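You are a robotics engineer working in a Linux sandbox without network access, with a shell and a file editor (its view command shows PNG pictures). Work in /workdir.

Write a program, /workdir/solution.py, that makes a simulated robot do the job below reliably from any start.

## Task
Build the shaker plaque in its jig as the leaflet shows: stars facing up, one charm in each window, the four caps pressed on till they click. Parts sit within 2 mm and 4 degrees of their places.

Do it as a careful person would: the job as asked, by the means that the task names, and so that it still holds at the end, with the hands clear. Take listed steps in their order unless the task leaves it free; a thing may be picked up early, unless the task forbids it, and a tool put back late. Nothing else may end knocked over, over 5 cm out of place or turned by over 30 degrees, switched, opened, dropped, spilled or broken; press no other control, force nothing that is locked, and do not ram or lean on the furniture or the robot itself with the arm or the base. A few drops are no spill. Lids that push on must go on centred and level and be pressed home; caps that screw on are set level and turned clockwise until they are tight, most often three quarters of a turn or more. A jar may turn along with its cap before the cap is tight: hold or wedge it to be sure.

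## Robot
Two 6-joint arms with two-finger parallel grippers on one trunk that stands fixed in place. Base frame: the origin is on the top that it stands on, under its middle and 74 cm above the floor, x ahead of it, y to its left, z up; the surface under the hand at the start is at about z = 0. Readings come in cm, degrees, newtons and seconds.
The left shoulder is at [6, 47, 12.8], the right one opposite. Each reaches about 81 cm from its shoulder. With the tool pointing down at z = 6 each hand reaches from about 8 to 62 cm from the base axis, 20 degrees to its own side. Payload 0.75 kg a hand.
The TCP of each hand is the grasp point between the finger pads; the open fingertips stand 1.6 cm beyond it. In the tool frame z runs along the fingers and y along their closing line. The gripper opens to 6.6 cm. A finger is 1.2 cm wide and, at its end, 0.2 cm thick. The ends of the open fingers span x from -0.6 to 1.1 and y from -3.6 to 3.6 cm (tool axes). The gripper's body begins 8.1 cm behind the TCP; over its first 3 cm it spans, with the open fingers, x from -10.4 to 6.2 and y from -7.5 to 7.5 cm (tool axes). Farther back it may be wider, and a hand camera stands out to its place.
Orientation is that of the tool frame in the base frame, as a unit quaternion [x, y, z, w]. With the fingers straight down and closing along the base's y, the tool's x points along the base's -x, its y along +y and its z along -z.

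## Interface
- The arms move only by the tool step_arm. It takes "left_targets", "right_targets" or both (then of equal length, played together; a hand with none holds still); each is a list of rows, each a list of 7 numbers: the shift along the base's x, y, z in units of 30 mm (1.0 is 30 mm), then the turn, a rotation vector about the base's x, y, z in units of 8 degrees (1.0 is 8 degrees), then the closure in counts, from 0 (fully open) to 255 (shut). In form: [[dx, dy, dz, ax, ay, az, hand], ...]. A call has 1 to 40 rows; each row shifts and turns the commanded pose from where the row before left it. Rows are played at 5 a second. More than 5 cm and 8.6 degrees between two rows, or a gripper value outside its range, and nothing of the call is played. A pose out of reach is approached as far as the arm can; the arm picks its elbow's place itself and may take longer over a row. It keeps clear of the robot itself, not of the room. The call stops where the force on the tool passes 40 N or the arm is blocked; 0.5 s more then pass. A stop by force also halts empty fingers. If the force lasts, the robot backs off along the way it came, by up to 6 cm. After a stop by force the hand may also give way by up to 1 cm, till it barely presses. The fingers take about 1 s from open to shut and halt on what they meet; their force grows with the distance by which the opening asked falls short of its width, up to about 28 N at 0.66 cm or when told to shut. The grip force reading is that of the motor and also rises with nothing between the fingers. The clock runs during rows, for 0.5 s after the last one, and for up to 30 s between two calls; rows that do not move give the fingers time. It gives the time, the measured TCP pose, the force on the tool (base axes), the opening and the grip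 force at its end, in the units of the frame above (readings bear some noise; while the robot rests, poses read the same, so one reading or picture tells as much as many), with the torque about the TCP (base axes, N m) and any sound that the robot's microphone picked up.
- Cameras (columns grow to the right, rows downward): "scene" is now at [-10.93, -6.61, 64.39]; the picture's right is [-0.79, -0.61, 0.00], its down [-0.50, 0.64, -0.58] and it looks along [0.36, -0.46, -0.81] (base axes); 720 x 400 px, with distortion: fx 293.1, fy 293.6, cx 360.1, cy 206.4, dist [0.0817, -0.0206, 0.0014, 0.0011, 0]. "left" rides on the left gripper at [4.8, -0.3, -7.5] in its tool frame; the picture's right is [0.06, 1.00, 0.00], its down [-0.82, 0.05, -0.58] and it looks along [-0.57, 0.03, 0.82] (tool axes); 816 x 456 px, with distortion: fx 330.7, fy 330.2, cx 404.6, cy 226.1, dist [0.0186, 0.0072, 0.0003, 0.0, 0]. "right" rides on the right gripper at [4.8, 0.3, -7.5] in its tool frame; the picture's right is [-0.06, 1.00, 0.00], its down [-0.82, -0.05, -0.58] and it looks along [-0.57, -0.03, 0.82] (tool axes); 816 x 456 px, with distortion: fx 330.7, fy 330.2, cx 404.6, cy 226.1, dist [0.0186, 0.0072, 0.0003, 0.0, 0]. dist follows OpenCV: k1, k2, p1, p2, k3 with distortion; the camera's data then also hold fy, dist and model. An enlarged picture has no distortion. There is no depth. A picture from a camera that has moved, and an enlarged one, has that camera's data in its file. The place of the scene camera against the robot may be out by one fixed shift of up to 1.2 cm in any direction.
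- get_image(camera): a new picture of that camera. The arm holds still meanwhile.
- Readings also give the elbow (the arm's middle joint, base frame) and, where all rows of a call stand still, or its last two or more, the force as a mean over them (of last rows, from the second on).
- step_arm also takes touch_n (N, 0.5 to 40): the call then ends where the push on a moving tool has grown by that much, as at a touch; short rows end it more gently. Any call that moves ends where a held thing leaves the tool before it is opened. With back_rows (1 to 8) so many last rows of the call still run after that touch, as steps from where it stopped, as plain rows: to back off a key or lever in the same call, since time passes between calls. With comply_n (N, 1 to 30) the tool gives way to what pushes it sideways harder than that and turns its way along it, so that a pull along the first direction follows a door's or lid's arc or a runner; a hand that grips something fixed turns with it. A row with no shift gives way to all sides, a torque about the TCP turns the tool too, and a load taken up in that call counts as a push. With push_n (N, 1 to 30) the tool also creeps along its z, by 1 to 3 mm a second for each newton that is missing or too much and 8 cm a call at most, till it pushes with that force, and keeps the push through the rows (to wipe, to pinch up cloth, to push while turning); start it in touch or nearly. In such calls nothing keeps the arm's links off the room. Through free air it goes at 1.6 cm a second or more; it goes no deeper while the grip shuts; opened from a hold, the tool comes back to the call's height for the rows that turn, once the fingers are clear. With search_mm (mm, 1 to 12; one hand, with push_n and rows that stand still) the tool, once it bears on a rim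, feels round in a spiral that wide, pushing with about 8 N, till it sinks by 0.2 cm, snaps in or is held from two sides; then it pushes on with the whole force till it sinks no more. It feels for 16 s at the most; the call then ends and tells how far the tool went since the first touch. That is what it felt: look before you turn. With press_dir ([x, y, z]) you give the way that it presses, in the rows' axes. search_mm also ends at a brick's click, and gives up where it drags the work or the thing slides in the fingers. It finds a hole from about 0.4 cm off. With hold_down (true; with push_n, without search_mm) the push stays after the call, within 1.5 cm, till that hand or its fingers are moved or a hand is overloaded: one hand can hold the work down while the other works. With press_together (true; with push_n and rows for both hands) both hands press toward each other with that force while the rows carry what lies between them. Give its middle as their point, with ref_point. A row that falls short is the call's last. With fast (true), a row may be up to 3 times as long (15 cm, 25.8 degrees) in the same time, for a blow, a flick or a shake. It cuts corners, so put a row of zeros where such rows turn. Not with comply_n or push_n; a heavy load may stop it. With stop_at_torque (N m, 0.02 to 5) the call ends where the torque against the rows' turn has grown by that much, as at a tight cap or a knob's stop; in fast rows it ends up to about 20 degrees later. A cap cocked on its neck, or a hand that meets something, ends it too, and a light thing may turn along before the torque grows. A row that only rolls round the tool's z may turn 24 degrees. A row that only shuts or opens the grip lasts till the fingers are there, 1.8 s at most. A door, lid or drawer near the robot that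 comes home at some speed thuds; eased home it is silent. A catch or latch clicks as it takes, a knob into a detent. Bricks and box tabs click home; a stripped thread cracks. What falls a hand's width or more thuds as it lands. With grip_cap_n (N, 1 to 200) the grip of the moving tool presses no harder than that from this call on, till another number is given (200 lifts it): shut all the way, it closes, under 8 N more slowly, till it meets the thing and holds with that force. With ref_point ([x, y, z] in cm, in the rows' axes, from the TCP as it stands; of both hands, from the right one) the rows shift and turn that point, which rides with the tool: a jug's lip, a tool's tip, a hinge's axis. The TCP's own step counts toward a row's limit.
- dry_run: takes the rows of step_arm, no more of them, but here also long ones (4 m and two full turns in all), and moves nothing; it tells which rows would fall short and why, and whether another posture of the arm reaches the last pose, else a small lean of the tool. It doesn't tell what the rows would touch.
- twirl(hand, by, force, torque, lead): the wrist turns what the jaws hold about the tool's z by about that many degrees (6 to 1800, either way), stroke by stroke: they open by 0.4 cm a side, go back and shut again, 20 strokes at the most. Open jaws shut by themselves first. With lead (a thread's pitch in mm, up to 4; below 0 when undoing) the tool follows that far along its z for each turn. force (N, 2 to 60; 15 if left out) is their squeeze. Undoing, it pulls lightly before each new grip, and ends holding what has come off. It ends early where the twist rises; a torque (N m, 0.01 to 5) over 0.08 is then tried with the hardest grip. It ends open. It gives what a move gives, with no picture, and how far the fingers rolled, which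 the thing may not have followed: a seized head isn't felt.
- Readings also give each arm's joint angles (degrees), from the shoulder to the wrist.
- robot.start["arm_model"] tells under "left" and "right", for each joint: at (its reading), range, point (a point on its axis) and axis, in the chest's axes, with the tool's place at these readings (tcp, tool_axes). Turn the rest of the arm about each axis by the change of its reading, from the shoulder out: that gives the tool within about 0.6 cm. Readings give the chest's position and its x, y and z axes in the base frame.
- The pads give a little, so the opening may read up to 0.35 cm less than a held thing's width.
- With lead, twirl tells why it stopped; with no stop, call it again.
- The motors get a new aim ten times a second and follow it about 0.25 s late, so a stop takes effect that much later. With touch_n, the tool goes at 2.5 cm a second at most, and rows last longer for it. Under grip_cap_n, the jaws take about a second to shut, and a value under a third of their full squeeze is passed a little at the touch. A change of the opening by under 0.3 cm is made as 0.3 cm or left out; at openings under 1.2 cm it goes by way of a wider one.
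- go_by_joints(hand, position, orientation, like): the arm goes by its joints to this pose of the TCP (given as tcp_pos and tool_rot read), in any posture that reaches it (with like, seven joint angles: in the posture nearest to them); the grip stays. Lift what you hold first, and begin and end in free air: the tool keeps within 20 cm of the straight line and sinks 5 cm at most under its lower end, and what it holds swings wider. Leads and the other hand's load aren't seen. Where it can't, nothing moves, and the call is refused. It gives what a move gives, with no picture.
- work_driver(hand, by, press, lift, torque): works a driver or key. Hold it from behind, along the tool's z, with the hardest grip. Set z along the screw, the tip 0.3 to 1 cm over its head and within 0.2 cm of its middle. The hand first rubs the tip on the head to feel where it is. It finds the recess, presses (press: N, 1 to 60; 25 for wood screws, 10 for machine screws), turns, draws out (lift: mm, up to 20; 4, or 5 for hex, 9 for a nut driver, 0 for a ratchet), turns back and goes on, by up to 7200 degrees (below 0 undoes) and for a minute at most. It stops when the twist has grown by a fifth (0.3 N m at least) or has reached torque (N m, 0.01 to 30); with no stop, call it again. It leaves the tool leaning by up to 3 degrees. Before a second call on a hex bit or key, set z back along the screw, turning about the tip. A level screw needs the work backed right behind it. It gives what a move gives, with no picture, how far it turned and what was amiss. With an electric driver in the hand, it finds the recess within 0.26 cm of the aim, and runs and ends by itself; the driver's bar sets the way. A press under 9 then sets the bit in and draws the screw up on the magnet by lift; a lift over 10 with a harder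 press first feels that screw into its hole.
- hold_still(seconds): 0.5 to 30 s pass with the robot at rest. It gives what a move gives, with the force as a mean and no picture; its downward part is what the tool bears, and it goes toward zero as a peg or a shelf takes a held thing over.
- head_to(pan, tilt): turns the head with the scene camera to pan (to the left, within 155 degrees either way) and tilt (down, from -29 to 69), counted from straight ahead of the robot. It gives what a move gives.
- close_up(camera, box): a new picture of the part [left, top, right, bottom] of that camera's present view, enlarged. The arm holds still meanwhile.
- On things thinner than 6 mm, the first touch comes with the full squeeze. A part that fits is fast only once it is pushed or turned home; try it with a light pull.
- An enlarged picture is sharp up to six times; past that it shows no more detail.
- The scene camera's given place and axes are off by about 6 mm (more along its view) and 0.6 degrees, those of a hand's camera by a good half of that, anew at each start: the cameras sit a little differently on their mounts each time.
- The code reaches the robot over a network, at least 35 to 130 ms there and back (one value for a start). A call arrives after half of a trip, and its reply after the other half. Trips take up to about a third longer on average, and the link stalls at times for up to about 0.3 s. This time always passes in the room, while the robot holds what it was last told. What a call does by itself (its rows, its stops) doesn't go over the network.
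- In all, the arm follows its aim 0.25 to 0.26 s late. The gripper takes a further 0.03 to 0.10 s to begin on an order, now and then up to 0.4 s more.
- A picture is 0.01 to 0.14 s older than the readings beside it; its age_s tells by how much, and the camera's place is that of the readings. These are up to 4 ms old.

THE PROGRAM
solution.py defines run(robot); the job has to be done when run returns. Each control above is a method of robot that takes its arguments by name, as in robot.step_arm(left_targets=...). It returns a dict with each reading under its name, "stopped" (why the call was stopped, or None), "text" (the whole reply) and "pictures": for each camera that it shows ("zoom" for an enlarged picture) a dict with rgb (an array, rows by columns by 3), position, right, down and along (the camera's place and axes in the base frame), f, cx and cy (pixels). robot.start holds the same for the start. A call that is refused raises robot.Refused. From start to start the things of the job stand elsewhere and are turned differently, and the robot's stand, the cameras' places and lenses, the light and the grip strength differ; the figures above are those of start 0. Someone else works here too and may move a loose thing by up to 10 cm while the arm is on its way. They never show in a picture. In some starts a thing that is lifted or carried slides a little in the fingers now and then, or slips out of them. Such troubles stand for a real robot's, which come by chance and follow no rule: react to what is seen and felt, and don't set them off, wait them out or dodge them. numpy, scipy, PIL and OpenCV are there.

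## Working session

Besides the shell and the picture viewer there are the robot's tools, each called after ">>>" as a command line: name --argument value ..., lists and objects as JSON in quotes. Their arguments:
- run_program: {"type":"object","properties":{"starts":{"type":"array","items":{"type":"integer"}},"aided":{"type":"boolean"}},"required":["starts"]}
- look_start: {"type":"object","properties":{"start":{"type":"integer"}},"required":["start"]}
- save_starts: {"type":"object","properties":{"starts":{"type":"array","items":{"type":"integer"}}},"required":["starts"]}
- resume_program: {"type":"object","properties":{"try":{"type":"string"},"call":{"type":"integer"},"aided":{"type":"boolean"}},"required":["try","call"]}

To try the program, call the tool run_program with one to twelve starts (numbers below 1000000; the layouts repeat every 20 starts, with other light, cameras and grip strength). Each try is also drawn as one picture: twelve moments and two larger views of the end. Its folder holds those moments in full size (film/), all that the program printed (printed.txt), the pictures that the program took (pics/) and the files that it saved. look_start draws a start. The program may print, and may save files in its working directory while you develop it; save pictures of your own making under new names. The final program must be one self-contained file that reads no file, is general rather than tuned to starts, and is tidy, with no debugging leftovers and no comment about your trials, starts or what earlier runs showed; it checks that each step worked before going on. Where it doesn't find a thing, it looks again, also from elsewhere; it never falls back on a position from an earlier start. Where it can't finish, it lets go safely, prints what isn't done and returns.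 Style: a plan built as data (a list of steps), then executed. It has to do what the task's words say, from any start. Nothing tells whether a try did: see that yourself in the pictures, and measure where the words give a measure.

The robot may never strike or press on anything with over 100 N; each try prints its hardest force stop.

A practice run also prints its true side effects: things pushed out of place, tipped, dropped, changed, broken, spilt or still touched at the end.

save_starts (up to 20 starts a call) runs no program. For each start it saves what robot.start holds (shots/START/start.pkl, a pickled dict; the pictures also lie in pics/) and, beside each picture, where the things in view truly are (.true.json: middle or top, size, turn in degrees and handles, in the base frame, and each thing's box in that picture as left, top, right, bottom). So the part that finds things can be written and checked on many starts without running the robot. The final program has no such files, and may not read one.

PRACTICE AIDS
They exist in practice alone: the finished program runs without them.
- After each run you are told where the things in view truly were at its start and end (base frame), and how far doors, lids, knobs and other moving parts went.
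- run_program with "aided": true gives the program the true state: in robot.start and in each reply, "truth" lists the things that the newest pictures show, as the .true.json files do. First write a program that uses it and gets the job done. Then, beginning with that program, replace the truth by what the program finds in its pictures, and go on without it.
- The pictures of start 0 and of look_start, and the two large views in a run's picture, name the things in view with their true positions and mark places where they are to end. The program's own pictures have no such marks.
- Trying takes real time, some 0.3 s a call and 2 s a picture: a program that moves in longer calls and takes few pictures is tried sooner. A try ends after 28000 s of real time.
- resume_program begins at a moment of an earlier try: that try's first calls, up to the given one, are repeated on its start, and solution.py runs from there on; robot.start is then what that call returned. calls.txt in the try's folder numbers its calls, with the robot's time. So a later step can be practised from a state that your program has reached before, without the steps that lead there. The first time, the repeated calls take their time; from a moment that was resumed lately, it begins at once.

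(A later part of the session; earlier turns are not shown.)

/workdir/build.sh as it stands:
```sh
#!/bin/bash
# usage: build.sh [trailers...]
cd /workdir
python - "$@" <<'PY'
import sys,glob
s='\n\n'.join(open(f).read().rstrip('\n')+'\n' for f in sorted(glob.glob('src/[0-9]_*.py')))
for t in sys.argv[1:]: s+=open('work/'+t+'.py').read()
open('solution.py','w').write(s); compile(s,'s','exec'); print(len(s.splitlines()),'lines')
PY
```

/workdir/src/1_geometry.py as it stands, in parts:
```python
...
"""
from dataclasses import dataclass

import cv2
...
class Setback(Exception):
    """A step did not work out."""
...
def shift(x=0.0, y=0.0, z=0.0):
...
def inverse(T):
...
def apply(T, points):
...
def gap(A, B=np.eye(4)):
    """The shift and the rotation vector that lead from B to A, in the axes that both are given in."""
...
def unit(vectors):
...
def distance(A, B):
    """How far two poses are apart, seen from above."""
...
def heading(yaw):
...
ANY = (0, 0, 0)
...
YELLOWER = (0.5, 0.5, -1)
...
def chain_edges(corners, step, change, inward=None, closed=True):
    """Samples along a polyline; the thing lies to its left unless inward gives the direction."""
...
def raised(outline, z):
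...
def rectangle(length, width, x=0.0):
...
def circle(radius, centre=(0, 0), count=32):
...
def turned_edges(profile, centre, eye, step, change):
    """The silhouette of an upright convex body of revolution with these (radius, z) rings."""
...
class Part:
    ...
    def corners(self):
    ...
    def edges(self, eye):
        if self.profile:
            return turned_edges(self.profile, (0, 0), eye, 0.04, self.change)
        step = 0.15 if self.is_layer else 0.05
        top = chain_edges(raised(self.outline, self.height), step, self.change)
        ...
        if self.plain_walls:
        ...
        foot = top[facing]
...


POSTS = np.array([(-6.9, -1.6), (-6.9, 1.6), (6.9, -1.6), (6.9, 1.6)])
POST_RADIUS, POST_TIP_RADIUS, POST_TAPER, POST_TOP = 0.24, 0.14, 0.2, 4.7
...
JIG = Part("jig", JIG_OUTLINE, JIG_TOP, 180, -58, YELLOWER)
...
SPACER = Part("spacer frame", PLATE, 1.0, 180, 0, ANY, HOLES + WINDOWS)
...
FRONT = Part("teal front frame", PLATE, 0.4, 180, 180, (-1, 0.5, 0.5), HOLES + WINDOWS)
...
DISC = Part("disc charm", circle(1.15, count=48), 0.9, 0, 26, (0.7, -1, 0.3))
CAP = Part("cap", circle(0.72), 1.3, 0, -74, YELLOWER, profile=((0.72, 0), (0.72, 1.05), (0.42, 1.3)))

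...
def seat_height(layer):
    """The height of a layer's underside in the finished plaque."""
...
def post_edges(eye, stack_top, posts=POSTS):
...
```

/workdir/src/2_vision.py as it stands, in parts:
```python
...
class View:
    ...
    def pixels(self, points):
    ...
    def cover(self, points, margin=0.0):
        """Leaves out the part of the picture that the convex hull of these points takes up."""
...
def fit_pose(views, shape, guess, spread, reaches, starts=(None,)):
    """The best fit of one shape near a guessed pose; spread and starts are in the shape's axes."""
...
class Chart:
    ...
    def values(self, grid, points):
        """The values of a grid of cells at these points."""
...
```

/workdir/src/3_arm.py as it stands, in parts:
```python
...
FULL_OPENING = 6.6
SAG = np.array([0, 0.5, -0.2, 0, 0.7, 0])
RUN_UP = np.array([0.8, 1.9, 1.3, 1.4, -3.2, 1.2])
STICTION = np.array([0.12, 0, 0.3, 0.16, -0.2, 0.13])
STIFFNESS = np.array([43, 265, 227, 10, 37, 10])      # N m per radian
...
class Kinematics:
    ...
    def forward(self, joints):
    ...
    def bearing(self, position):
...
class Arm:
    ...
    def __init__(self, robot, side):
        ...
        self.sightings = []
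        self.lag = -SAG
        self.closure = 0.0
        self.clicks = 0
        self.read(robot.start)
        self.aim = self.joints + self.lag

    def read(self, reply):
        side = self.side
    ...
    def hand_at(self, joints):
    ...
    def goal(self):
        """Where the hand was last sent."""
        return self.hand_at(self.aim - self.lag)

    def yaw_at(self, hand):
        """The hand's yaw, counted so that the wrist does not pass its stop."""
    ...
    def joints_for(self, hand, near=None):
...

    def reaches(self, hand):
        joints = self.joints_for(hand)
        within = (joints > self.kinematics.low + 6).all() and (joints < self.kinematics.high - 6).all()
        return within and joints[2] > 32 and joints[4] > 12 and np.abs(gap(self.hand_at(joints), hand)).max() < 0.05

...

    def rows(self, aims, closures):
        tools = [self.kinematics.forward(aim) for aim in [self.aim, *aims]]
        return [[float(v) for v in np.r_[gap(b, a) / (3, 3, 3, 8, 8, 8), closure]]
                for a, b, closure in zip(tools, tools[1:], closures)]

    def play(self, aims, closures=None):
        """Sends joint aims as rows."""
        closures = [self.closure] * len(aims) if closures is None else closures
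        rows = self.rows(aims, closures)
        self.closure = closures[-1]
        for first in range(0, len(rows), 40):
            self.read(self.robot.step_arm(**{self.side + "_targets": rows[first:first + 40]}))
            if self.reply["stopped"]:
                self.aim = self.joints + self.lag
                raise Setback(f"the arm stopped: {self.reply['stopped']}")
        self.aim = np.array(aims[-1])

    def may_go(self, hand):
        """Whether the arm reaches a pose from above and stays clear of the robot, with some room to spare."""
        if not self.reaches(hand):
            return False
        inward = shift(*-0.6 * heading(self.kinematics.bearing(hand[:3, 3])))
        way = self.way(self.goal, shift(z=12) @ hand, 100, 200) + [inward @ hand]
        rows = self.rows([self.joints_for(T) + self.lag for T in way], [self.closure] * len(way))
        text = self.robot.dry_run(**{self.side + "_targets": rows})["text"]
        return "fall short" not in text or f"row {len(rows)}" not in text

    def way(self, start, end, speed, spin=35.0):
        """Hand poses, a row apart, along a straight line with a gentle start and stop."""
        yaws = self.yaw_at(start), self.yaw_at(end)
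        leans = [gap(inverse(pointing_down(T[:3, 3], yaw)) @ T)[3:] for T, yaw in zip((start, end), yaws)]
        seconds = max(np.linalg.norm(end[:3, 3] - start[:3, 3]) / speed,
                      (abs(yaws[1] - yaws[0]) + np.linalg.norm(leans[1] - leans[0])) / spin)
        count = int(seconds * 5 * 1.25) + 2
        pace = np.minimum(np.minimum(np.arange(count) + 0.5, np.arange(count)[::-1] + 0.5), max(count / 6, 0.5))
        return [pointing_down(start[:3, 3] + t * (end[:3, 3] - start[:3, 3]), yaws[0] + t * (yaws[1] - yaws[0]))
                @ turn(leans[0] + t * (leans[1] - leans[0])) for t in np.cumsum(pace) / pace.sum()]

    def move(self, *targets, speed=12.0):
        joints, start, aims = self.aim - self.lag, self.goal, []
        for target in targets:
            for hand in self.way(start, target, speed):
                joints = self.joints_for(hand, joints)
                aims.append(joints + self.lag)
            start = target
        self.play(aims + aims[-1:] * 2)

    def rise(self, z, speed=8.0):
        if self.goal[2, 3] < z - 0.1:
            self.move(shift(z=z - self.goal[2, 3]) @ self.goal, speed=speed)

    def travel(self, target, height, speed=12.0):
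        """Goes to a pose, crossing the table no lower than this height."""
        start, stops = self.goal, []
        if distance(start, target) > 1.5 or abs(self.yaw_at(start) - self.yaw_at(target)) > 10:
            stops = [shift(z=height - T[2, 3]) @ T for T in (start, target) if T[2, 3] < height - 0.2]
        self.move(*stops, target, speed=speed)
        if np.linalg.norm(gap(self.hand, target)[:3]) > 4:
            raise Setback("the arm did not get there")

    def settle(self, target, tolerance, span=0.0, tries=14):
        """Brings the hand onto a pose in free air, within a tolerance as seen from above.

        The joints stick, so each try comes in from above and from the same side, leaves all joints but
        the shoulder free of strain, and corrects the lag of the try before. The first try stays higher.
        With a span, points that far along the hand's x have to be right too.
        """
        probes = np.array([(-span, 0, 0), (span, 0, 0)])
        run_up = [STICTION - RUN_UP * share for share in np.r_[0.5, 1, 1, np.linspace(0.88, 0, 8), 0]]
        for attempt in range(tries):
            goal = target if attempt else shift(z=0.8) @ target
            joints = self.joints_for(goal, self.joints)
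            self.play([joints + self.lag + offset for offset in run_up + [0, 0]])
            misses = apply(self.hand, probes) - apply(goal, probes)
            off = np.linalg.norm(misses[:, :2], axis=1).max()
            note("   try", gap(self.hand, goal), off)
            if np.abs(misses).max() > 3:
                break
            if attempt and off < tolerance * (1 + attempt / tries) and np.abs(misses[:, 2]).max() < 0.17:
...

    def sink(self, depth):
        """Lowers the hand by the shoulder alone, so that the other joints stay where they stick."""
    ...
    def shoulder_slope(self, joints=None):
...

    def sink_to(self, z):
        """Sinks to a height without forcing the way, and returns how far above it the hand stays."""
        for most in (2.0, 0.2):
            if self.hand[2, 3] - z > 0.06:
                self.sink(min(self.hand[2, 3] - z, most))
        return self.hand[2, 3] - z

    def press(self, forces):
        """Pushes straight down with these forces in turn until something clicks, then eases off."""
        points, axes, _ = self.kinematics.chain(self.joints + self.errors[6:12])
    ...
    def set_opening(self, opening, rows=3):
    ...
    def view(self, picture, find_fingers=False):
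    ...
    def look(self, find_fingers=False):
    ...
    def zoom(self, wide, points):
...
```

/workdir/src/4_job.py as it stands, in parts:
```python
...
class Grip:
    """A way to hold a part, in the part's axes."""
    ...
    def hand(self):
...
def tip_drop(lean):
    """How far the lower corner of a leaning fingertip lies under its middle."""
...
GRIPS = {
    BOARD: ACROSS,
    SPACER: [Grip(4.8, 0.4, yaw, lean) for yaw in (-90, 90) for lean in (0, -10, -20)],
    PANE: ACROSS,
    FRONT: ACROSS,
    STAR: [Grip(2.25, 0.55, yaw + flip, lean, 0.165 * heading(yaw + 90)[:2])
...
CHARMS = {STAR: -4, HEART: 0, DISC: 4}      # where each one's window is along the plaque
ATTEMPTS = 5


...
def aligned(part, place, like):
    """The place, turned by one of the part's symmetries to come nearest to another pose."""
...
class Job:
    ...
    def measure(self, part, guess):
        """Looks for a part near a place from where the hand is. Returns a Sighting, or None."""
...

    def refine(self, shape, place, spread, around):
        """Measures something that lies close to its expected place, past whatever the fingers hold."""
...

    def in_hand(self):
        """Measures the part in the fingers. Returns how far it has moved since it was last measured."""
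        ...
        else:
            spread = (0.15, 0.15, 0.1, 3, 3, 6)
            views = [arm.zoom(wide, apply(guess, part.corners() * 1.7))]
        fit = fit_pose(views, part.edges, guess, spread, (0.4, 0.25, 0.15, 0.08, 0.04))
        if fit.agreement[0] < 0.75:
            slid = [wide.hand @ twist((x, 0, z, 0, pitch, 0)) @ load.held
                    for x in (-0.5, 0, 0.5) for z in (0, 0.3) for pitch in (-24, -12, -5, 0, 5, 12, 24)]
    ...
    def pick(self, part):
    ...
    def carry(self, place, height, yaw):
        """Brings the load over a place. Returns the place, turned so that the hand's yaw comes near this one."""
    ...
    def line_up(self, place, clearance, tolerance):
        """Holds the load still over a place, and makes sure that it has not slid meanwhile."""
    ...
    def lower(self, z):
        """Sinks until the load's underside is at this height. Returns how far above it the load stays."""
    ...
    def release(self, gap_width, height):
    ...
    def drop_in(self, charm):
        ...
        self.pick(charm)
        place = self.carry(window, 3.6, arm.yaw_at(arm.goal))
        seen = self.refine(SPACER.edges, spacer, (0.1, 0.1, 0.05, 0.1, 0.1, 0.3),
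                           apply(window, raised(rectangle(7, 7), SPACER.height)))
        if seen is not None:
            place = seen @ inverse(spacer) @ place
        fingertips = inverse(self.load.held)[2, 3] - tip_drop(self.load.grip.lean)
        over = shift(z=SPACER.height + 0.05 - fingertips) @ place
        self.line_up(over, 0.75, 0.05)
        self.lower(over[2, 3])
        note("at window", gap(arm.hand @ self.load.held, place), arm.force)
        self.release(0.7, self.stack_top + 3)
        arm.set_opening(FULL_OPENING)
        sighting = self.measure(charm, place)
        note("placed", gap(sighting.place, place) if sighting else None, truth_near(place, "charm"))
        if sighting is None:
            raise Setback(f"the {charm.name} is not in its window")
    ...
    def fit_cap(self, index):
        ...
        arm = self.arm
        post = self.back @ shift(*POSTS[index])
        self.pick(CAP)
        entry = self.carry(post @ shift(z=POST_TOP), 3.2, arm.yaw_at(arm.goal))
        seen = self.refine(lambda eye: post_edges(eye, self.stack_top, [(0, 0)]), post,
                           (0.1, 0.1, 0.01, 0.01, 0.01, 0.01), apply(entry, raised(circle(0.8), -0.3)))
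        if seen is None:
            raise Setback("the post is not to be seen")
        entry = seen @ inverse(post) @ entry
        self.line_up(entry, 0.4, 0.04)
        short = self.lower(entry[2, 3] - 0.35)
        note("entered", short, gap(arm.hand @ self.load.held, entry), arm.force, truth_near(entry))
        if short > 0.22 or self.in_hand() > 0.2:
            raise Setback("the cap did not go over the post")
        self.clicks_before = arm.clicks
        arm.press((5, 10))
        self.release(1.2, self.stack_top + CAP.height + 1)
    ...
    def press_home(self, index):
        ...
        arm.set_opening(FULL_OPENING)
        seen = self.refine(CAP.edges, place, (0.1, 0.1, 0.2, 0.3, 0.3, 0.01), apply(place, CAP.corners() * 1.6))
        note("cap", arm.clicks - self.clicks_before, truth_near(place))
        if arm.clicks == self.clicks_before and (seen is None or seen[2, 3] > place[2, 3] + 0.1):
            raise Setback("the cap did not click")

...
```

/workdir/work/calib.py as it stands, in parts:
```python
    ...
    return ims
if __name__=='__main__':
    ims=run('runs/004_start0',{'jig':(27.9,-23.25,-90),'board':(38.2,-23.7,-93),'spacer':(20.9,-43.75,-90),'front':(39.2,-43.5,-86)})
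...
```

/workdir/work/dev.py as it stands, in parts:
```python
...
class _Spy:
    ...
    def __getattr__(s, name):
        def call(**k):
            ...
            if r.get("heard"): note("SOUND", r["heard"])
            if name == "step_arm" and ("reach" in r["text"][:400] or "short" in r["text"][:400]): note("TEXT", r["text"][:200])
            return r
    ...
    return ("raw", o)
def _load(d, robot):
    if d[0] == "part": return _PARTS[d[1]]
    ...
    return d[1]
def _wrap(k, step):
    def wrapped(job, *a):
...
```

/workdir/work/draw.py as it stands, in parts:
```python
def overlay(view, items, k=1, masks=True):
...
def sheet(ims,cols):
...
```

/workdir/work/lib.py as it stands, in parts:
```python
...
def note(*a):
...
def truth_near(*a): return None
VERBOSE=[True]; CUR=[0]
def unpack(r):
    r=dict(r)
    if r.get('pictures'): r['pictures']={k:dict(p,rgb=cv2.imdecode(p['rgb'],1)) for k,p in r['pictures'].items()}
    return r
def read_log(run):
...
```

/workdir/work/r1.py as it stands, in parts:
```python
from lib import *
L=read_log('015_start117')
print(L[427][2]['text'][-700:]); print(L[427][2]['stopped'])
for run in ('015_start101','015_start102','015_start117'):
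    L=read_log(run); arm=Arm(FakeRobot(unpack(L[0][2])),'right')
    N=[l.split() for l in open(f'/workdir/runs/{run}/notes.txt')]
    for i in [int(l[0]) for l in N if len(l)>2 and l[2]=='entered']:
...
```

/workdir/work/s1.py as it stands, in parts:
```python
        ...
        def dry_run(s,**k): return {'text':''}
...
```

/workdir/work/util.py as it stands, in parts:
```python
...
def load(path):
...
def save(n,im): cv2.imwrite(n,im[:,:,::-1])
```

```bash
cd /workdir/work && cat > r3.py <<'PY'
from lib import *
import lib
VERBOSE[0]=False
def getjob(run,k):
    ns=dict(vars(lib)); src=open('/workdir/work/dev.py').read()
    a=src.index('def _load'); b=src.index('def _wrap'); ns['_PARTS']={p.name:p for p in (JIG,)+tuple(GRIPS)}
    exec(src[a:b],ns); return ns['_load'](pickle.load(open(f'/workdir/runs/{run}/state{k}.pkl','rb')),None)
if __name__=='__main__':
  for run in ('015_start101','015_start102','015_start117'):
    L=read_log(run); job=getjob(run,10); arm=job.arm
    N=[l.split() for l in open(f'/workdir/runs/{run}/notes.txt')]
    idx=None
    for l in N:
        if len(l)>4 and l[2]=='=====': idx=int(l[5]) if l[4]=='fit_cap' else None; seen=[]
        if idx is None or len(l)<4: continue
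        if l[2]=='refine' or (l[2:4]==['in','hand'] and len(seen)==1):
            i=int(l[0]); j=i
            while L[j][0]!='step_arm': j-=1
            arm.read(L[j][2])
            V=[arm.view(unpack(L[m][2])['pictures'][c]) for m,c in ((i-1,'right'),(i,'zoom'))]
            for v in V: v.cover(apply(v.hand@inverse(GRIPS[CAP][0].hand),CAP.corners()),0.15)
            G=job.back@shift(z=3.6)
            f=fit_pose(V,FRONT.edges,G,(0.2,0.2,0.1,0.2,0.2,0.4),(0.4,0.25,0.12,0.06))
            seen.append((apply(f.poses[0],(*POSTS[idx],1.1)),f.agreement[0]))
            if len(seen)==2: print(run[-3:],i,idx,round(arm.yaw_at(arm.hand)),seen[0][0],seen[1][0]-seen[0][0],round(seen[0][1],2),round(seen[1][1],2))
PY
python r3.py; python - <<'PY'
import sys; sys.path.insert(0,'/workdir/work')
from lib import *
L=read_log('015_start101')
for i in (413,414,416,418,425,428,429):
    tr=L[i][2].get('truth'); tr=tr['things'] if isinstance(tr,dict) else tr
    print(i,[(t['centre'],t.get('tilt')) for t in tr or [] if 'cap' in t['name']][-1:], [t for t in tr or [] if 'back' in t['name'] and 'plaque' in t['name']][:1] if i==429 else '')
PY
```

```text
101 284 0 45 [ 26.17 -15.96   4.68] [0.01 0.   0.03] 0.95 0.94
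101 330 1 60 [ 29.32 -16.09   4.69] [ 0.03  0.02 -0.01] 0.87 0.82
101 376 2 60 [ 26.08 -29.89   4.65] [ 0.02 -0.01  0.02] 0.81 0.88
101 427 3 90 [ 29.36 -29.94   4.65] [-0.04  0.    0.01] 0.82 0.84
101 464 3 75 [ 29.34 -29.95   4.64] [-0.01  0.02 -0.01] 0.81 0.84
101 501 3 75 [ 29.33 -29.97   4.63] [-0.02  0.03  0.01] 0.83 0.83
101 538 3 75 [ 29.32 -29.92   4.66] [-0.01 -0.02 -0.01] 0.83 0.81
101 580 3 75 [ 29.33 -29.93   4.66] [-0.03 -0.01 -0.  ] 0.82 0.83
102 277 0 60 [ 27.87 -17.71   4.69] [ 0.02 -0.   -0.01] 0.95 0.89
102 327 1 44 [ 31.05 -17.74   4.65] [ 0.   -0.    0.02] 0.86 0.78
102 376 2 75 [ 27.77 -31.54   4.65] [ 0.02 -0.01 -0.03] 0.89 0.89
102 424 3 45 [ 30.94 -31.54   4.61] [-0.01  0.01  0.02] 0.93 0.71
117 289 0 60 [ 31.64 -17.71   4.7 ] [-0.    0.   -0.01] 0.9 0.91
117 343 1 60 [ 34.79 -17.77   4.72] [ 0.   -0.01 -0.03] 0.89 0.84
117 392 2 0 [ 31.65 -31.58   4.66] [0.02 0.01 0.01] 0.82 0.85
413 [([4.2, -19.8, 0.7], 0)] 
414 [([4.2, -20.0, 6.1], 1)] 
416 [([28.8, -30.3, 8.2], 0)] 
418 [([28.8, -30.3, 8.2], 0)] 
425 [([29.5, -30.0, 5.6], 2)] 
428 [([29.5, -30.0, 5.4], 2)] 
429 [([29.5, -29.9, 5.3], 11)] [{'name': 'plaque back', 'centre': [27.9, -23.3, 2.8], 'size': [16.0, 5.0, 3.9], 'yaw': -90.0, 'tilt': 0, 'foot_top_z': [0.8, 4.8]}]
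```

```bash
cd /workdir/work && cat > r4.py <<'PY'
from r3 import *
ims=[]
for run in ('015_start101','015_start102','015_start117'):
    L=read_log(run); job=getjob(run,10); arm=job.arm
    N=[l.split() for l in open(f'/workdir/runs/{run}/notes.txt')]
    idx=None
    for l in N:
        if len(l)>4 and l[2]=='=====': idx=int(l[5]) if l[4]=='fit_cap' else None; seen=[]
        if idx is None or len(l)<4: continue
        if l[2]=='refine':
            i=int(l[0]); j=i
            while L[j][0]!='step_arm': j-=1
            arm.read(L[j][2])
            V=[arm.view(unpack(L[m][2])['pictures'][c]) for m,c in ((i-1,'right'),(i,'zoom'))]
            for v in V: v.cover(apply(v.hand@inverse(GRIPS[CAP][0].hand),CAP.corners()),0.05)
            G=job.back@shift(z=3.6)
            f=fit_pose(V,FRONT.edges,G,(0.2,0.2,0.1,0.2,0.2,0.4),(0.4,0.25,0.12,0.06))
            pf=apply(f.poses[0],(*POSTS[idx],1.1))
            post=job.back@shift(*POSTS[idx]); sh=lambda eye: post_edges(eye,4.0,[(0,0)])
            g=fit_pose(V[1:],sh,post,(0.1,0.1,0.01,0.01,0.01,0.01),(0.2,0.12,0.08,0.04))
            P=f.poses[0]@shift(*POSTS[idx],-3.6)
            h=fit_pose(V[1:],sh,P,(0.05,0.05,0.01,0.01,0.01,0.01),(0.08,0.05,0.04))
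            print(run[-3:],i,idx,round(arm.yaw_at(arm.hand)),'back',apply(post,(0,0,4.7))-pf,'old',apply(g.poses[0],(0,0,4.7))-pf,g.agreement,'new',apply(h.poses[0],(0,0,4.7))-pf,h.agreement)
            im=overlay(V[1],[(sh,h.poses[0]),(FRONT.edges,f.poses[0])],masks=False); c=V[1].pixels(apply(P,(0,0,4.4))).astype(int)
            ims.append(np.pad(im,((200,200),(200,200),(0,0)))[c[1]+110:c[1]+290,c[0]+110:c[0]+290])
save('a.png',sheet(ims,8))
PY
python r4.py
```

```text
101 280 0 45 back [-0.02 -0.11  0.02] old [-0.06 -0.04  0.02] [0.87] new [-0.05 -0.03 -0.  ] [0.89]
101 326 1 60 back [0.03 0.02 0.  ] old [-0.07 -0.02  0.  ] [0.9] new [-0.01  0.01 -0.  ] [0.49]
101 370 2 60 back [0.07 0.02 0.05] old [ 0.06 -0.04  0.05] [0.84] new [-0.   -0.02 -0.  ] [0.63]
101 420 3 91 back [-0.01  0.07  0.04] old [-0.07 -0.02  0.04] [0.94] new [-0.01 -0.   -0.  ] [0.71]
101 460 3 75 back [0.   0.08 0.05] old [0.03 0.11 0.05] [0.62] new [-0.03  0.01 -0.  ] [0.87]
101 496 3 74 back [0.02 0.1  0.06] old [0.02 0.11 0.06] [0.6] new [-0.03  0.01 -0.  ] [0.89]
101 532 3 75 back [0.02 0.05 0.04] old [-0.03  0.01  0.04] [0.79] new [-0.03  0.01 -0.  ] [0.83]
101 570 3 74 back [0.01 0.06 0.04] old [-0.04  0.01  0.04] [0.74] new [-0.03  0.02 -0.  ] [0.79]
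102 270 0 60 back [-0.03 -0.08  0.02] old [-0.06 -0.05  0.02] [0.91] new [-0.03  0.   -0.  ] [0.71]
102 321 1 44 back [-0.01 -0.05  0.07] old [-0.05 -0.03  0.07] [0.87] new [-0.03 -0.01 -0.  ] [0.83]
102 370 2 75 back [ 0.06 -0.05  0.06] old [ 0.03 -0.06  0.06] [0.88] new [-0.01 -0.   -0.  ] [0.66]
102 417 3 45 back [ 0.09 -0.05  0.1 ] old [ 0.03 -0.06  0.1 ] [0.91] new [-0.01  0.02  0.  ] [0.73]
117 280 0 60 back [ 0.01 -0.12  0.07] old [-0.03 -0.07  0.07] [0.9] new [-0.02 -0.05 -0.  ] [0.85]
117 333 1 60 back [ 0.06 -0.06  0.05] old [-0.03 -0.07  0.05] [0.96] new [ 0.01 -0.    0.  ] [0.85]
117 385 2 0 back [ 0.01 -0.05  0.08] old [-0.07 -0.06  0.08] [0.91] new [-0.01  0.   -0.  ] [0.83]
```

View /workdir/work/a.png

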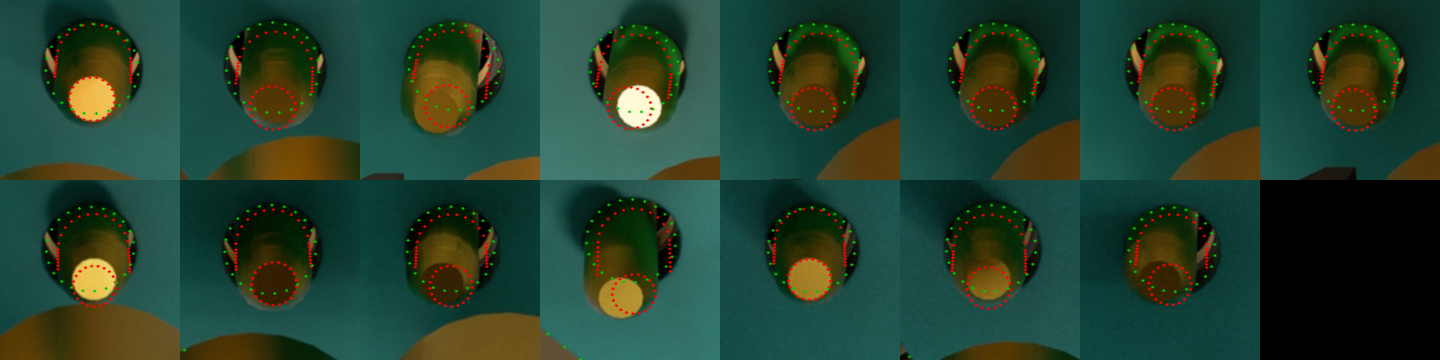

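```bash
cd /workdir && for r in 101 102 117; do grep "placed\|laid\|at window\| down \| cap [0-9] \|errors" runs/015_start$r/notes.txt | sed "s/array//; s/{'tilt': //" | cut -d' ' -f3- | cut -c1-130; done; grep -h "measure \(starry\|spacer\|clear\|teal\)" runs/015_start1*/notes.txt | cut -d' ' -f4- | cut -c1-130
```

```text
errors [-0.6   0.12 -0.11 -0.15  0.04 -0.02 -0.12  0.   -0.49  0.65 -0.76  0.5   0.23 -0.18  0.06 -0.12 -0.06 -0.22]
down [ 0.06  0.07  0.46  0.31 -0.17 -0.11] [0.  0.5 1.7]
laid [ 0.08  0.02 -0.05 -0.16  0.23 -0.23]
down [ 0.06  0.13  0.11  0.23 -0.39  0.01] [0.4 0.2 0.7]
laid [ 0.02  0.09 -0.03  0.08  0.08  0.04]
at window [ 0.06  0.15  0.74  0.32 -0.13  0.06] [-0.3 -0.4  1.1]
placed [ 0.01  0.11  0.01  0.09  0.14 -0.31] (([ 27.9, -19.1,   2.8]), 0})
at window [ 0.07  0.01  0.77  0.01 -0.56 -0.28] [-0.7 -0.3  1.3]
placed [ 0.05  0.01  0.02  0.06  0.08 -0.14] (([ 28. , -23.1,   2.8]), 0})
at window [-0.03  0.06  0.57  0.44  0.29 -0.23] [-0.7 -0.8  0.6]
placed [-0.05  0.04 -0.06  0.07  0.1   0.  ] (([ 27.9, -27.1,   2.8]), 0})
down [ 0.03  0.09  0.35 -0.31  0.25 -0.19] [-0.3  0.4  1.2]
laid [ 0.05  0.03 -0.25  0.03  0.03 -0.15]
down [ 0.08  0.06  0.26  0.36 -0.01 -0.14] [0.3 0.4 0.9]
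laid [ 0.11  0.04  0.   -0.01  0.   -0.13]
cap 1 (([ 26.3, -16.4,   4.7]), 0})
cap 1 (([ 29.5, -16.4,   4.7]), 0})
cap 1 (([ 26.3, -30.2,   4.7]), 0})
errors [ 0.73 -1.3  -0.22 -0.51  0.32  0.    0.01 -0.34 -0.44 -0.48 -1.74 -2.02 -0.15  0.01 -0.56 -0.61  0.04  0.04]
down [ 0.12  0.1   0.56  0.   -0.09  0.03] [-0.2  0.4  1.8]
laid [ 0.1   0.1  -0.03 -0.06  0.   -0.12]
down [ 0.1   0.13  0.2   0.32 -0.08 -0.05] [ 0.3 -0.3  0.7]
laid [ 0.09  0.09 -0.05  0.17  0.08  0.03]
at window [-0.02  0.01  0.61 -0.39  0.    0.51] [-1.2 -0.8 -0.1]
placed [-0.   -0.01  0.03  0.17  0.08  0.16] (([ 27.9, -19.1,   2.8]), 0})
at window [ 0.07  0.09  0.64  0.34 -0.09 -0.17] [1.3 0.6 1.6]
placed [-0.03  0.04  0.05  0.16  0.08 -0.03] (([ 28. , -23.1,   2.8]), 0})
at window [ 0.02  0.11  0.59 -1.71 -0.05 -0.24] [-0.6 -0.2  0.8]
placed [-0.14  0.04 -0.04  0.15  0.08  0.  ] (([ 27.8, -27.1,   2.8]), 0})
down [ 0.07  0.18  0.37 -0.14  0.19  0.01] [-0.1 -0.5  1. ]
laid [-0.06 -0.01 -0.26 -0.03  0.02  0.08]
down [ 0.09  0.1   0.48 -0.09  0.02  0.14] [1.2 0.5 1.3]
laid [ 0.06  0.03 -0.05 -0.04  0.03 -0.33]
cap 1 (([ 26.2, -16.3,   4.7]), 0})
cap 1 (([ 29.4, -16.3,   4.7]), 0})
cap 1 (([ 26.2, -30.1,   4.7]), 0})
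cap 1 (([ 29.4, -30.1,   4.7]), 0})
errors [ 0.34 -1.24  0.   -0.44  0.35  0.12  0.76 -0.48  0.14 -3.07 -0.05 -0.25  0.06 -0.16 -0.63  0.12 -0.08  0.02]
down [ 0.1   0.07  0.53 -0.26 -0.1   0.13] [0.3 0.8 0.8]
laid [ 0.12  0.04 -0.02 -0.06  0.17 -0.03]
down [ 0.08  0.13  0.11  0.29 -0.22 -0.19] [ 0.  -0.8  0.9]
laid [ 0.06  0.07 -0.05  0.11  0.05 -0.08]
at window [-0.04 -0.07  0.44 -0.08 -0.26 -0.31] [-2.  -1.3  0.3]
placed [-0.04 -0.11  0.07  0.12  0.09 -0.48] (([ 33.1, -19.4,   2.8]), 0})
at window [ 0.07  0.02  0.7   0.22 -0.19 -0.13] [-1.2 -0.8  0.7]
placed [ 0.04  0.02  0.06  0.09  0.05 -0.08] (([ 33.1, -23.2,   2.8]), 0})
at window [-0.08 -0.02  0.44  0.56  2.07  0.27] [-1.4 -2.   0.2]
placed [-0.09 -0.03 -0.04  0.1   0.06  0.  ] (([ 32.9, -27.3,   2.8]), 0})
down [ 0.05  0.07  0.52 -0.14 -0.05  0.07] [-0.2 -0.6  0.7]
laid [ 0.05  0.01 -0.14 -0.08 -0.   -0.03]
down [ 0.03  0.07  0.15 -0.13  0.22  0.25] [-0.3 -1.3  1.3]
laid [ 0.06  0.06 -0.05 -0.11  0.06  0.14]
cap 1 (([ 31.3, -16.4,   4.7]), 0})
cap 1 (([ 34.4, -16.4,   4.7]), 0})
cap 1 (([ 31.3, -30.2,   4.7]), 0})
starry board 0.86 [0.91] [-0.08 -0.08  0.   -0.04  0.02  1.21] [ 37.87 -23.37   1.4 ] 91.21 0.04
starry board 0.87 [0.84] [-0.1   0.04 -0.05  0.01  0.01 -0.27] [ 27.81 -23.01   1.99] 89.73 0.02
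spacer frame 0.28 [1.] [ 0.14 -0.1  -0.03 -0.    0.2   0.02] [ 20.8  -43.57   1.37] 90.02 0.20
spacer frame 0.14 [0.95] [ 0.14 -0.07 -0.03  0.04  0.09 -0.09] [ 27.8  -22.87   2.28] 89.91 0.10
clear pane 0.47 [0.87] [-0.16  0.06 -0.02 -0.01 -0.01 -0.77] [ 29.38 -43.45   1.38] 83.23 0.01
clear pane 0.46 [0.87] [-0.09 -0.09 -0.25 -0.    0.14 -0.16] [ 27.8  -22.93   3.04] 89.84 0.14
teal front frame 0.82 [0.99] [ 0.04 -0.01  0.   -0.07  0.12 -0.66] [ 38.13 -43.09   1.4 ] 92.34 0.14
teal front frame 0.73 [0.92] [-0.08  0.01  0.   -0.04  0.01 -0.13] [ 27.85 -22.93   3.6 ] 89.87 0.04
starry board 0.88 [0.88] [-0.05 -0.1  -0.04  0.01  0.04 -0.05] [ 40.47 -24.76   1.36] 89.95 0.04
starry board 0.88 [0.82] [-0.02  0.02 -0.03  0.01  0.08 -0.16] [ 29.58 -24.63   1.98] 89.84 0.08
spacer frame 0.31 [0.91] [0.03 0.04 0.02 0.01 0.3  0.01] [ 22.42 -45.27   1.42] 90.01 0.30
spacer frame 0.12 [0.96] [ 0.13 -0.14 -0.05 -0.04  0.17  0.05] [ 29.6  -24.57   2.26] 90.05 0.18
clear pane 0.45 [0.78] [-0.09 -0.01  0.09  0.02 -0.08 -0.04] [ 31.46 -45.22   1.49] 89.96 0.08
clear pane 0.49 [0.86] [-0.13  0.01 -0.26  0.    0.07  0.04] [ 29.39 -24.71   3.04] 90.04 0.07
teal front frame 0.75 [0.98] [ 0.07  0.02  0.05  0.04  0.32 -0.1 ] [ 40.43 -45.32   1.45] 89.90 0.32
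teal front frame 0.72 [0.94] [-0.08 -0.11 -0.05  0.03  0.1  -0.37] [ 29.5  -24.65   3.55] 89.63 0.10
starry board 0.89 [0.86] [ 0.04  0.06  0.02 -0.01  0.05 -0.09] [ 44.23 -24.84   1.42] 89.91 0.05
starry board 0.88 [0.83] [-0.07  0.   -0.02  0.    0.05 -0.07] [ 33.34 -24.73   2.03] 89.93 0.05
spacer frame 0.47 [0.98] [-0.06  0.    0.03  0.04  0.18  3.02] [ 26.2  -45.27   1.43] 90.02 0.18
spacer frame 0.35 [0.91] [ 0.12  0.06 -0.05 -0.02  0.13 -0.01] [ 33.33 -24.64   2.29] 89.99 0.13
clear pane 0.39 [0.92] [-0.13  0.02  0.03 -0.01  0.01  0.99] [ 35.19 -45.59   1.43] 93.99 0.01
clear pane 0.44 [0.8] [-0.01  0.05 -0.14 -0.01  0.01 -0.03] [ 33.32 -24.7    3.19] -90.02 0.09
teal front frame 0.84 [0.98] [-0.03  0.01  0.03 -0.02  0.18  0.17] [ 44.86 -44.99   1.43] 93.17 0.18
teal front frame 0.72 [0.96] [-0.06 -0.11 -0.05 -0.09  0.1   0.22] [ 33.31 -24.66   3.61] 90.22 0.13
```

```bash
cd /workdir/work && cat > r5.py <<'PY'
from r3 import *
data=[]
for run in ('015_start101','015_start102','015_start117'):
    L=read_log(run); job=getjob(run,10); arm=job.arm
    N=[l.split() for l in open(f'/workdir/runs/{run}/notes.txt')]
    for l in N:
        if len(l)>4 and l[2]=='grip': lean=float([w for w in l if w.startswith('lean')][0][5:-1])
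        if l[2:5]==['in','hand','cap']:
            i=int(l[0]); j=i
            while L[j][0]!='step_arm': j-=1
            arm.read(L[j][2]); v=arm.view(unpack(L[i][2])['pictures']['zoom'])
            data.append((run[-3:],i,v,v.hand@inverse(Grip(1.44,0.15+tip_drop(lean),0,lean).hand)))
def shape(prof,zr):
    def f(eye):
        e=turned_edges(prof,(0,0),eye,0.04,YELLOWER)
        if zr is None: return e
        ring=chain_edges(raised(circle(0.72),zr),0.04,ANY)
        return np.vstack([e,ring[(unit(eye*(1,1,0))*ring[:,6:9]).sum(1)<-0.6]])
    return f
dome=lambda zr:((0.72,0),(0.72,zr),(0.42,1.3))
for name,sh in [('none',shape(dome(1.05),None))]+[(z,shape(dome(1.05),z)) for z in (0.98,1.02,1.05,1.08)]:
    R=[]
    for run,i,v,G in data:
        f=fit_pose([v],sh,G,(0.15,0.15,0.15,3,3,0.01),(0.3,0.15,0.08,0.04,0.03))
        R.append(np.r_[f.values[:5],f.agreement])
    R=np.array(R); print(name,'mean',R.mean(0),'sd',R.std(0))
ims=[]
for run,i,v,G in data[::4][:8]:
    sh=shape(dome(1.05),1.05); f=fit_pose([v],sh,G,(0.15,0.15,0.15,3,3,0.01),(0.3,0.15,0.08,0.04,0.03))
    ims.append(overlay(v,[(sh,f.poses[0])],masks=False)[30:330,270:550])
save('a.png',sheet(ims,4))
PY
python r5.py
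```

```text
none mean [ 0.05  0.01  0.06 -0.03  0.2   0.97] sd [0.07 0.   0.07 0.2  0.59 0.1 ]
0.98 mean [0.05 0.01 0.03 0.05 1.54 0.94] sd [0.07 0.01 0.08 0.16 0.45 0.15]
1.02 mean [ 0.05  0.01  0.05 -0.04  0.5   0.95] sd [0.07 0.01 0.08 0.15 0.27 0.13]
1.05 mean [ 0.05  0.01  0.07 -0.11 -0.3   0.97] sd [0.07 0.   0.08 0.16 0.34 0.08]
1.08 mean [ 0.04  0.01  0.09 -0.13 -1.03  0.96] sd [0.07 0.   0.08 0.16 0.4  0.09]
```

View /workdir/work/a.png

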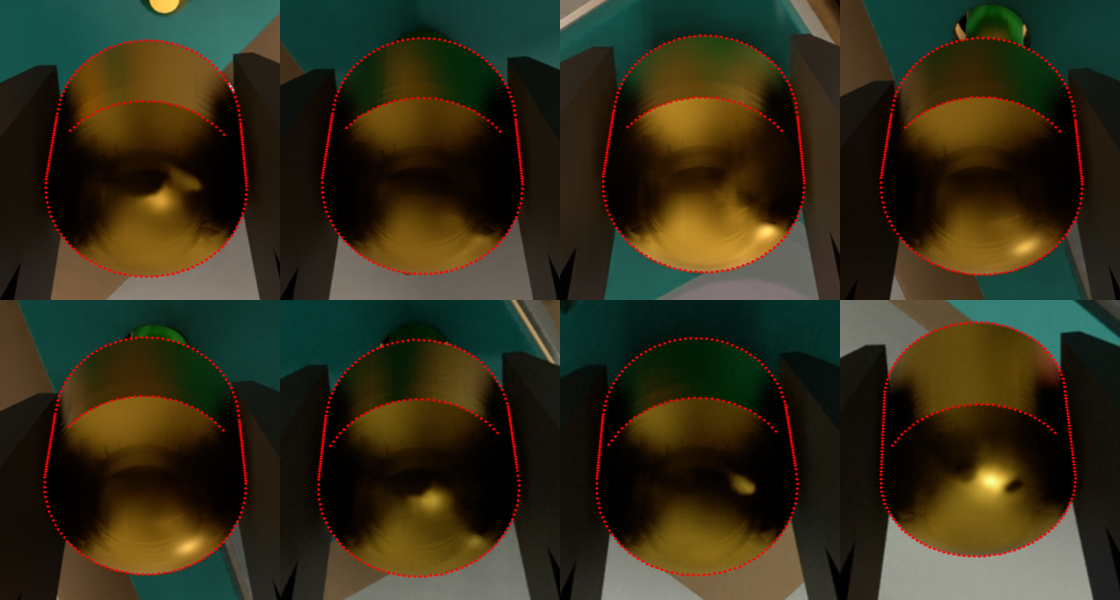

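```bash
cd /workdir && python - <<'PY'
def sub(path, pairs):
    s=open(path).read()
    for a,b in pairs:
        if isinstance(a,tuple):
            i=s.index(a[0]); j=s.index(a[1],i); s=s[:i]+b+s[j:]
        else:
            assert a in s,a; s=s.replace(a,b)
    open(path,'w').write(s)
open('work/sub.py','w').write('''def sub(path, pairs):
    s=open(path).read()
    for a,b in pairs:
        if isinstance(a,tuple):
            i=s.index(a[0]); j=s.index(a[1],i); s=s[:i]+b+s[j:]
        else:
            assert a in s,a; s=s.replace(a,b)
    open(path,'w').write(s)
''')
sub('src/1_geometry.py',[
('''            return turned_edges(self.profile, (0, 0), eye, 0.04, self.change)
''','''            radius, z = self.profile[1]
            shoulder = chain_edges(raised(circle(radius), z), 0.04, ANY)
            facing = shoulder[:, 6:9] @ unit(eye * (1, 1, 0)) < -0.6
            return np.vstack([turned_edges(self.profile, (0, 0), eye, 0.04, self.change), shoulder[facing]])
'''),
("(0.72, 1.05), (0.42, 1.3)","(0.72, 1.04), (0.42, 1.3)"),
("from dataclasses import dataclass\n","import re\nfrom dataclasses import dataclass\n"),
])
sub('src/3_arm.py',[
("STICTION = np.array([0.12, 0, 0.3, 0.16, -0.2, 0.13])","STICTION = np.array([0.12, 0, 0.33, 0.18, -0.29, 0.12])"),
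("        self.lag = -SAG\n","        self.nudge = np.zeros(6)        # a correction that the next row takes along\n"),
("        self.aim = self.joints + self.lag\n\n    def read","        self.aim = self.joints\n\n    def read"),
("self.hand_at(self.aim - self.lag)","self.hand_at(self.aim)"),
(("    def rows(self","    def way(self"),'''    def rows(self, aims, closures):
        tools = [self.kinematics.forward(aim - SAG) for aim in [self.aim, *aims]]
        steps = np.array([gap(b, a) for a, b in zip(tools, tools[1:])])
        steps[0] += self.nudge
        return np.c_[steps / (3, 3, 3, 8, 8, 8), closures].tolist()

    def play(self, aims, closures=None):
        """Sends joint aims as rows."""
        closures = [self.closure] * len(aims) if closures is None else closures
        for first in range(0, len(aims), 40):
            rows = self.rows(aims[first:first + 40], closures[first:first + 40])
            self.read(self.robot.step_arm(**{self.side + "_targets": rows}))
            short = re.search(r"out of reach.*?row (\\d+)", self.reply["text"])
            last = first + (int(short.group(1)) if short else len(rows)) - 1
            self.aim, self.closure, self.nudge = np.array(aims[last]), closures[last], np.zeros(6)
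            if self.reply["stopped"]:
                self.aim, self.nudge = self.joints, gap(self.kinematics.forward(self.joints - SAG), self.tool)
                raise Setback(f"the arm stopped: {self.reply['stopped']}")
            if short:
                raise Setback("the arm cannot reach that far")

    def lifted(self, hand, z):
        """The pose at least this high, drawn in towards the shoulder if the arm is too short for it."""
        hand = shift(z=max(z - hand[2, 3], 0)) @ hand
        inward = shift(*-heading(self.kinematics.bearing(hand[:3, 3])))
        while np.linalg.norm(hand[:2, 3] - self.kinematics.shoulder[:2]) > 45 and not self.reaches(hand, 28):
            hand = inward @ hand
        return hand

    def may_go(self, hand):
        """Whether the arm reaches a pose from above and stays clear of the robot, with some room to spare."""
        if not self.reaches(hand):
            return False
        inward = shift(*-0.6 * heading(self.kinematics.bearing(hand[:3, 3])))
        way = self.way(self.goal, self.lifted(hand, hand[2, 3] + 8), 100, 200) + [inward @ hand]
        rows = self.rows([self.joints_for(T) for T in way], [self.closure] * len(way))
        text = self.robot.dry_run(**{self.side + "_targets": rows})["text"]
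        if "fall short" in text: note("   dry", len(rows), text)
        return "fall short" not in text or f"row {len(rows)}" not in text

'''),
("    def reaches(self, hand):","    def reaches(self, hand, least_bend=33):"),
("joints[2] > 32 and","joints[2] > least_bend and"),
(("    def move(self","    def sink(self"),'''    def move(self, *targets, speed=12.0):
        joints, start, aims = self.aim, self.goal, []
        for target in targets:
            for hand in self.way(start, target, speed):
                joints = self.joints_for(hand, joints)
                aims.append(joints)
            start = target
        self.play(aims + aims[-1:] * 2)

    def rise(self, z, speed=8.0):
        if self.goal[2, 3] < z - 0.1:
            self.move(self.lifted(self.goal, z), speed=speed)

    def travel(self, target, height, speed=12.0):
        """Goes to a pose, crossing the table no lower than this height."""
        start, stops = self.goal, []
        if distance(start, target) > 1.5 or abs(self.yaw_at(start) - self.yaw_at(target)) > 10:
            stops = [self.lifted(T, height) for T in (start, target) if T[2, 3] < height - 0.2]
        self.move(*stops, target, speed=speed)
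        if np.linalg.norm(gap(self.hand, target)[:3]) > 3:
            self.aim = self.joints
            raise Setback("the arm did not get there")

    def off_course(self, target, span=0.0):
        """How far sinking would take the hand past a pose, and points that far along the hand's x."""
        probes = np.array([(-span, 0, 0), (span, 0, 0)])
        misses = apply(self.hand, probes) - apply(target, probes)
        slope = self.shoulder_slope()[:3]
        return np.linalg.norm(misses - misses[:, 2:] * slope / slope[2], axis=1).max()

    def settle(self, target, tolerance, span=0.0, tries=14):
        """Brings the hand onto a pose in free air, ready to sink from there.

        The joints stick, so each try comes in from above and from the same side, leaves all joints but
        the shoulder free of strain, and corrects the miss of the try before. The first try stays higher.
        """
        run_up = [STICTION - RUN_UP * share for share in np.r_[0.5, 1, 1, np.linspace(0.88, 0, 8), 0]]
        for attempt in range(tries):
            goal = target if attempt or abs(self.hand[2, 3] - target[2, 3]) < 0.3 else shift(z=0.8) @ target
            joints = self.joints_for(goal, self.joints)
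            self.play([joints + offset for offset in run_up + [0, 0]])
            miss, off = gap(self.hand, goal), self.off_course(goal, span)
            note("   try", miss, off)
            if np.abs(miss).max() > 4:
                break
            level = abs(miss[2]) + span * np.radians(np.linalg.norm(miss[3:5])) < 0.18
            if goal is target and level and off < tolerance * (1 + attempt / tries):
                return
            self.nudge = gap(self.kinematics.forward(joints), self.tool) * max(0.75 ** attempt, 0.4)
        if off > 4 * tolerance or abs(miss[2]) > 0.5:
            raise Setback("the hand did not line up")

'''),
(("    def sink_to(self","    def press(self"),'''    def sink_to(self, z):
        """Sinks to a height without forcing the way, and returns how far above it the hand stays."""
        force = self.force[2]
        for most in (2.0, 0.2):
            if self.hand[2, 3] - z > 0.06 and self.force[2] < force + 5:
                self.sink(min(self.hand[2, 3] - z, most))
        return self.hand[2, 3] - z

'''),
])
sub('src/4_job.py',[
(("    def refine(self","    def in_hand(self"),'''    def close_views(self, around):
        """A wide and an enlarged view, without the parts that the load hides."""
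        wide = self.arm.look()
        views = [wide, self.arm.zoom(wide, around)]
        for view in views if self.load else ():
            view.cover(apply(view.hand @ self.load.held, self.load.part.corners()), 0.05)
        return views

    def seated_pose(self, layer, views):
        """Where a layer on the posts is, as these views show it."""
        place = self.back @ shift(z=seat_height(layer))
        fit = fit_pose(views, layer.edges, place, (0.2, 0.2, 0.1, 0.15, 0.15, 0.4), (0.35, 0.22, 0.12, 0.06))
        note("seated", fit.agreement, fit.values)
        return fit.poses[0] if fit.agreement[0] > 0.5 else place

    def find_post(self, index):
        """The foot of a post, measured from over it."""
        views = self.close_views(apply(self.back @ shift(*POSTS[index]), raised(circle(0.8), POST_TOP - 0.3)))
        post = self.seated_pose(FRONT, views) @ shift(*POSTS[index], -seat_height(FRONT))
        fit = fit_pose(views[1:], lambda eye: post_edges(eye, self.stack_top, [(0, 0)]), post,
                       (0.1, 0.1, 0.01, 0.01, 0.01, 0.01), (0.06, 0.04, 0.03),
                       [(x, y, 0, 0, 0, 0) for x in POST_PLAY for y in POST_PLAY])
        note("post", fit.agreement, fit.values)
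        return fit.poses[0] if fit.agreement[0] > 0.6 else post

'''),
('''            spread = (0.15, 0.15, 0.1, 3, 3, 6)
''','''            spread = (0.15, 0.15, 0.1, 1.5, 1.5, 0.01) if part is CAP else (0.15, 0.15, 0.08, 0.5, 0.5, 6)
'''),
('''        if fit.agreement[0] < 0.75:
            slid''','''        if fit.agreement[0] < 0.8:
            slid'''),
("ATTEMPTS = 5\n","POST_PLAY = (-0.1, -0.05, 0, 0.05, 0.1)\nATTEMPTS = 5\n"),
(("        place = self.carry(window, 3.6","        sighting = self.measure(charm, place)"),'''        place = self.carry(window, 3.6, arm.yaw_at(arm.goal))
        views = self.close_views(apply(window, raised(rectangle(7, 7), SPACER.height)))
        place = self.seated_pose(SPACER, views) @ inverse(spacer) @ place
        fingertips = inverse(self.load.held)[2, 3] - tip_drop(self.load.grip.lean)
        over = shift(z=SPACER.height - 0.05 - fingertips) @ place
        for tolerance in (0.07, 0.08, 0.1, 0.12, np.inf):
            self.line_up(over, 0.85, 0.05)
            self.lower(over[2, 3])
            note("at window", gap(arm.hand @ self.load.held, place), arm.force)
            if distance(arm.hand @ self.load.held, place) < tolerance:
                break
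            arm.sink(-1.1)
        self.release(0.5, self.stack_top + 3)
        arm.set_opening(FULL_OPENING)
'''),
(("        post = self.back @ shift(*POSTS[index])\n        self.pick(CAP)","        self.clicks_before = arm.clicks\n        arm.press"),'''        self.pick(CAP)
        for _ in range(3):
            tip = self.carry(self.back @ shift(*POSTS[index], POST_TOP), 3.2, arm.yaw_at(arm.goal))
            entry = aligned(CAP, self.find_post(index) @ shift(z=POST_TOP), tip)
            self.line_up(entry, 0.4, 0.035)
            short = self.lower(entry[2, 3] - 0.35)
            note("entered", short, gap(arm.hand @ self.load.held, entry), arm.force, truth_near(entry))
            if short < 0.2 and self.in_hand() < 0.15:
                break
            arm.sink(-1.2)
        else:
            raise Setback("the cap did not go over the post")
'''),
(("        seen = self.refine(CAP.edges","            raise Setback(\"the cap did not click\")"),'''        note("cap", arm.clicks - self.clicks_before, truth_near(place))
        if arm.clicks == self.clicks_before:
'''),
])
PY
grep -n "lag" src/*.py; ./build.sh dev; cd work; cat > r6.py <<'PY'
from r3 import *
VERBOSE[0]=True
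for run in ('015_start101','015_start102','015_start117'):
    L=read_log(run); job=getjob(run,10); arm=job.arm
    N=[l.split() for l in open(f'/workdir/runs/{run}/notes.txt')]
    for l in N:
        if len(l)>4 and l[2]=='=====': idx=int(l[5]) if l[4]=='fit_cap' else None
        if l[2]=='refine' and idx is not None:
            i=int(l[0]); j=i
            while L[j][0]!='step_arm': j-=1
            arm.read(L[j][2])
            V=[arm.view(unpack(L[m][2])['pictures'][c]) for m,c in ((i-1,'right'),(i,'zoom'))]
            for v in V: v.cover(apply(v.hand@inverse(GRIPS[CAP][0].hand),CAP.corners()),0.05)
            job.close_views=lambda a:V
            P=job.find_post(idx); sh=lambda eye: post_edges(eye,4.0,[(0,0)])
            im=overlay(V[1],[(sh,P)],masks=False); c=V[1].pixels(apply(P,(0,0,4.4))).astype(int)
            globals().setdefault('ims',[]).append(np.pad(im,((200,200),(200,200),(0,0)))[c[1]+120:c[1]+280,c[0]+120:c[0]+280])
save('a.png',sheet(ims,8))
PY
python r6.py | grep post
```

```text
src/3_arm.py:52:    """Moves the hand to true poses: it corrects for the readings' errors and for the joints' lag."""
1533 lines
0 post [0.94] [ 0.03 -0.05  0.    0.    0.   -0.  ]
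0 post [0.93] [ 0.02 -0.07 -0.    0.   -0.    0.  ]
0 post [0.84] [ 0.02  0.08  0.   -0.    0.    0.  ]
0 post [0.94] [ 0.01 -0.07  0.    0.    0.   -0.  ]
0 post [0.94] [ 0.01 -0.05  0.    0.    0.    0.  ]
0 post [0.94] [ 0.   -0.05  0.    0.   -0.   -0.  ]
0 post [0.98] [-0.   -0.03 -0.    0.    0.    0.  ]
0 post [0.91] [ 0.01 -0.06  0.    0.    0.    0.  ]
0 post [0.97] [ 0.04 -0.05 -0.    0.    0.    0.  ]
0 post [0.83] [ 0.01 -0.03 -0.    0.   -0.    0.  ]
0 post [0.9] [ 0.04  0.04  0.   -0.    0.    0.  ]
0 post [0.94] [ 0.03  0.07  0.   -0.    0.    0.  ]
0 post [0.96] [ 0.05 -0.02  0.    0.    0.    0.  ]
0 post [0.96] [ 0.06 -0.02 -0.    0.    0.   -0.  ]
0 post [0.94] [ 0.07 -0.04  0.    0.    0.   -0.  ]
```

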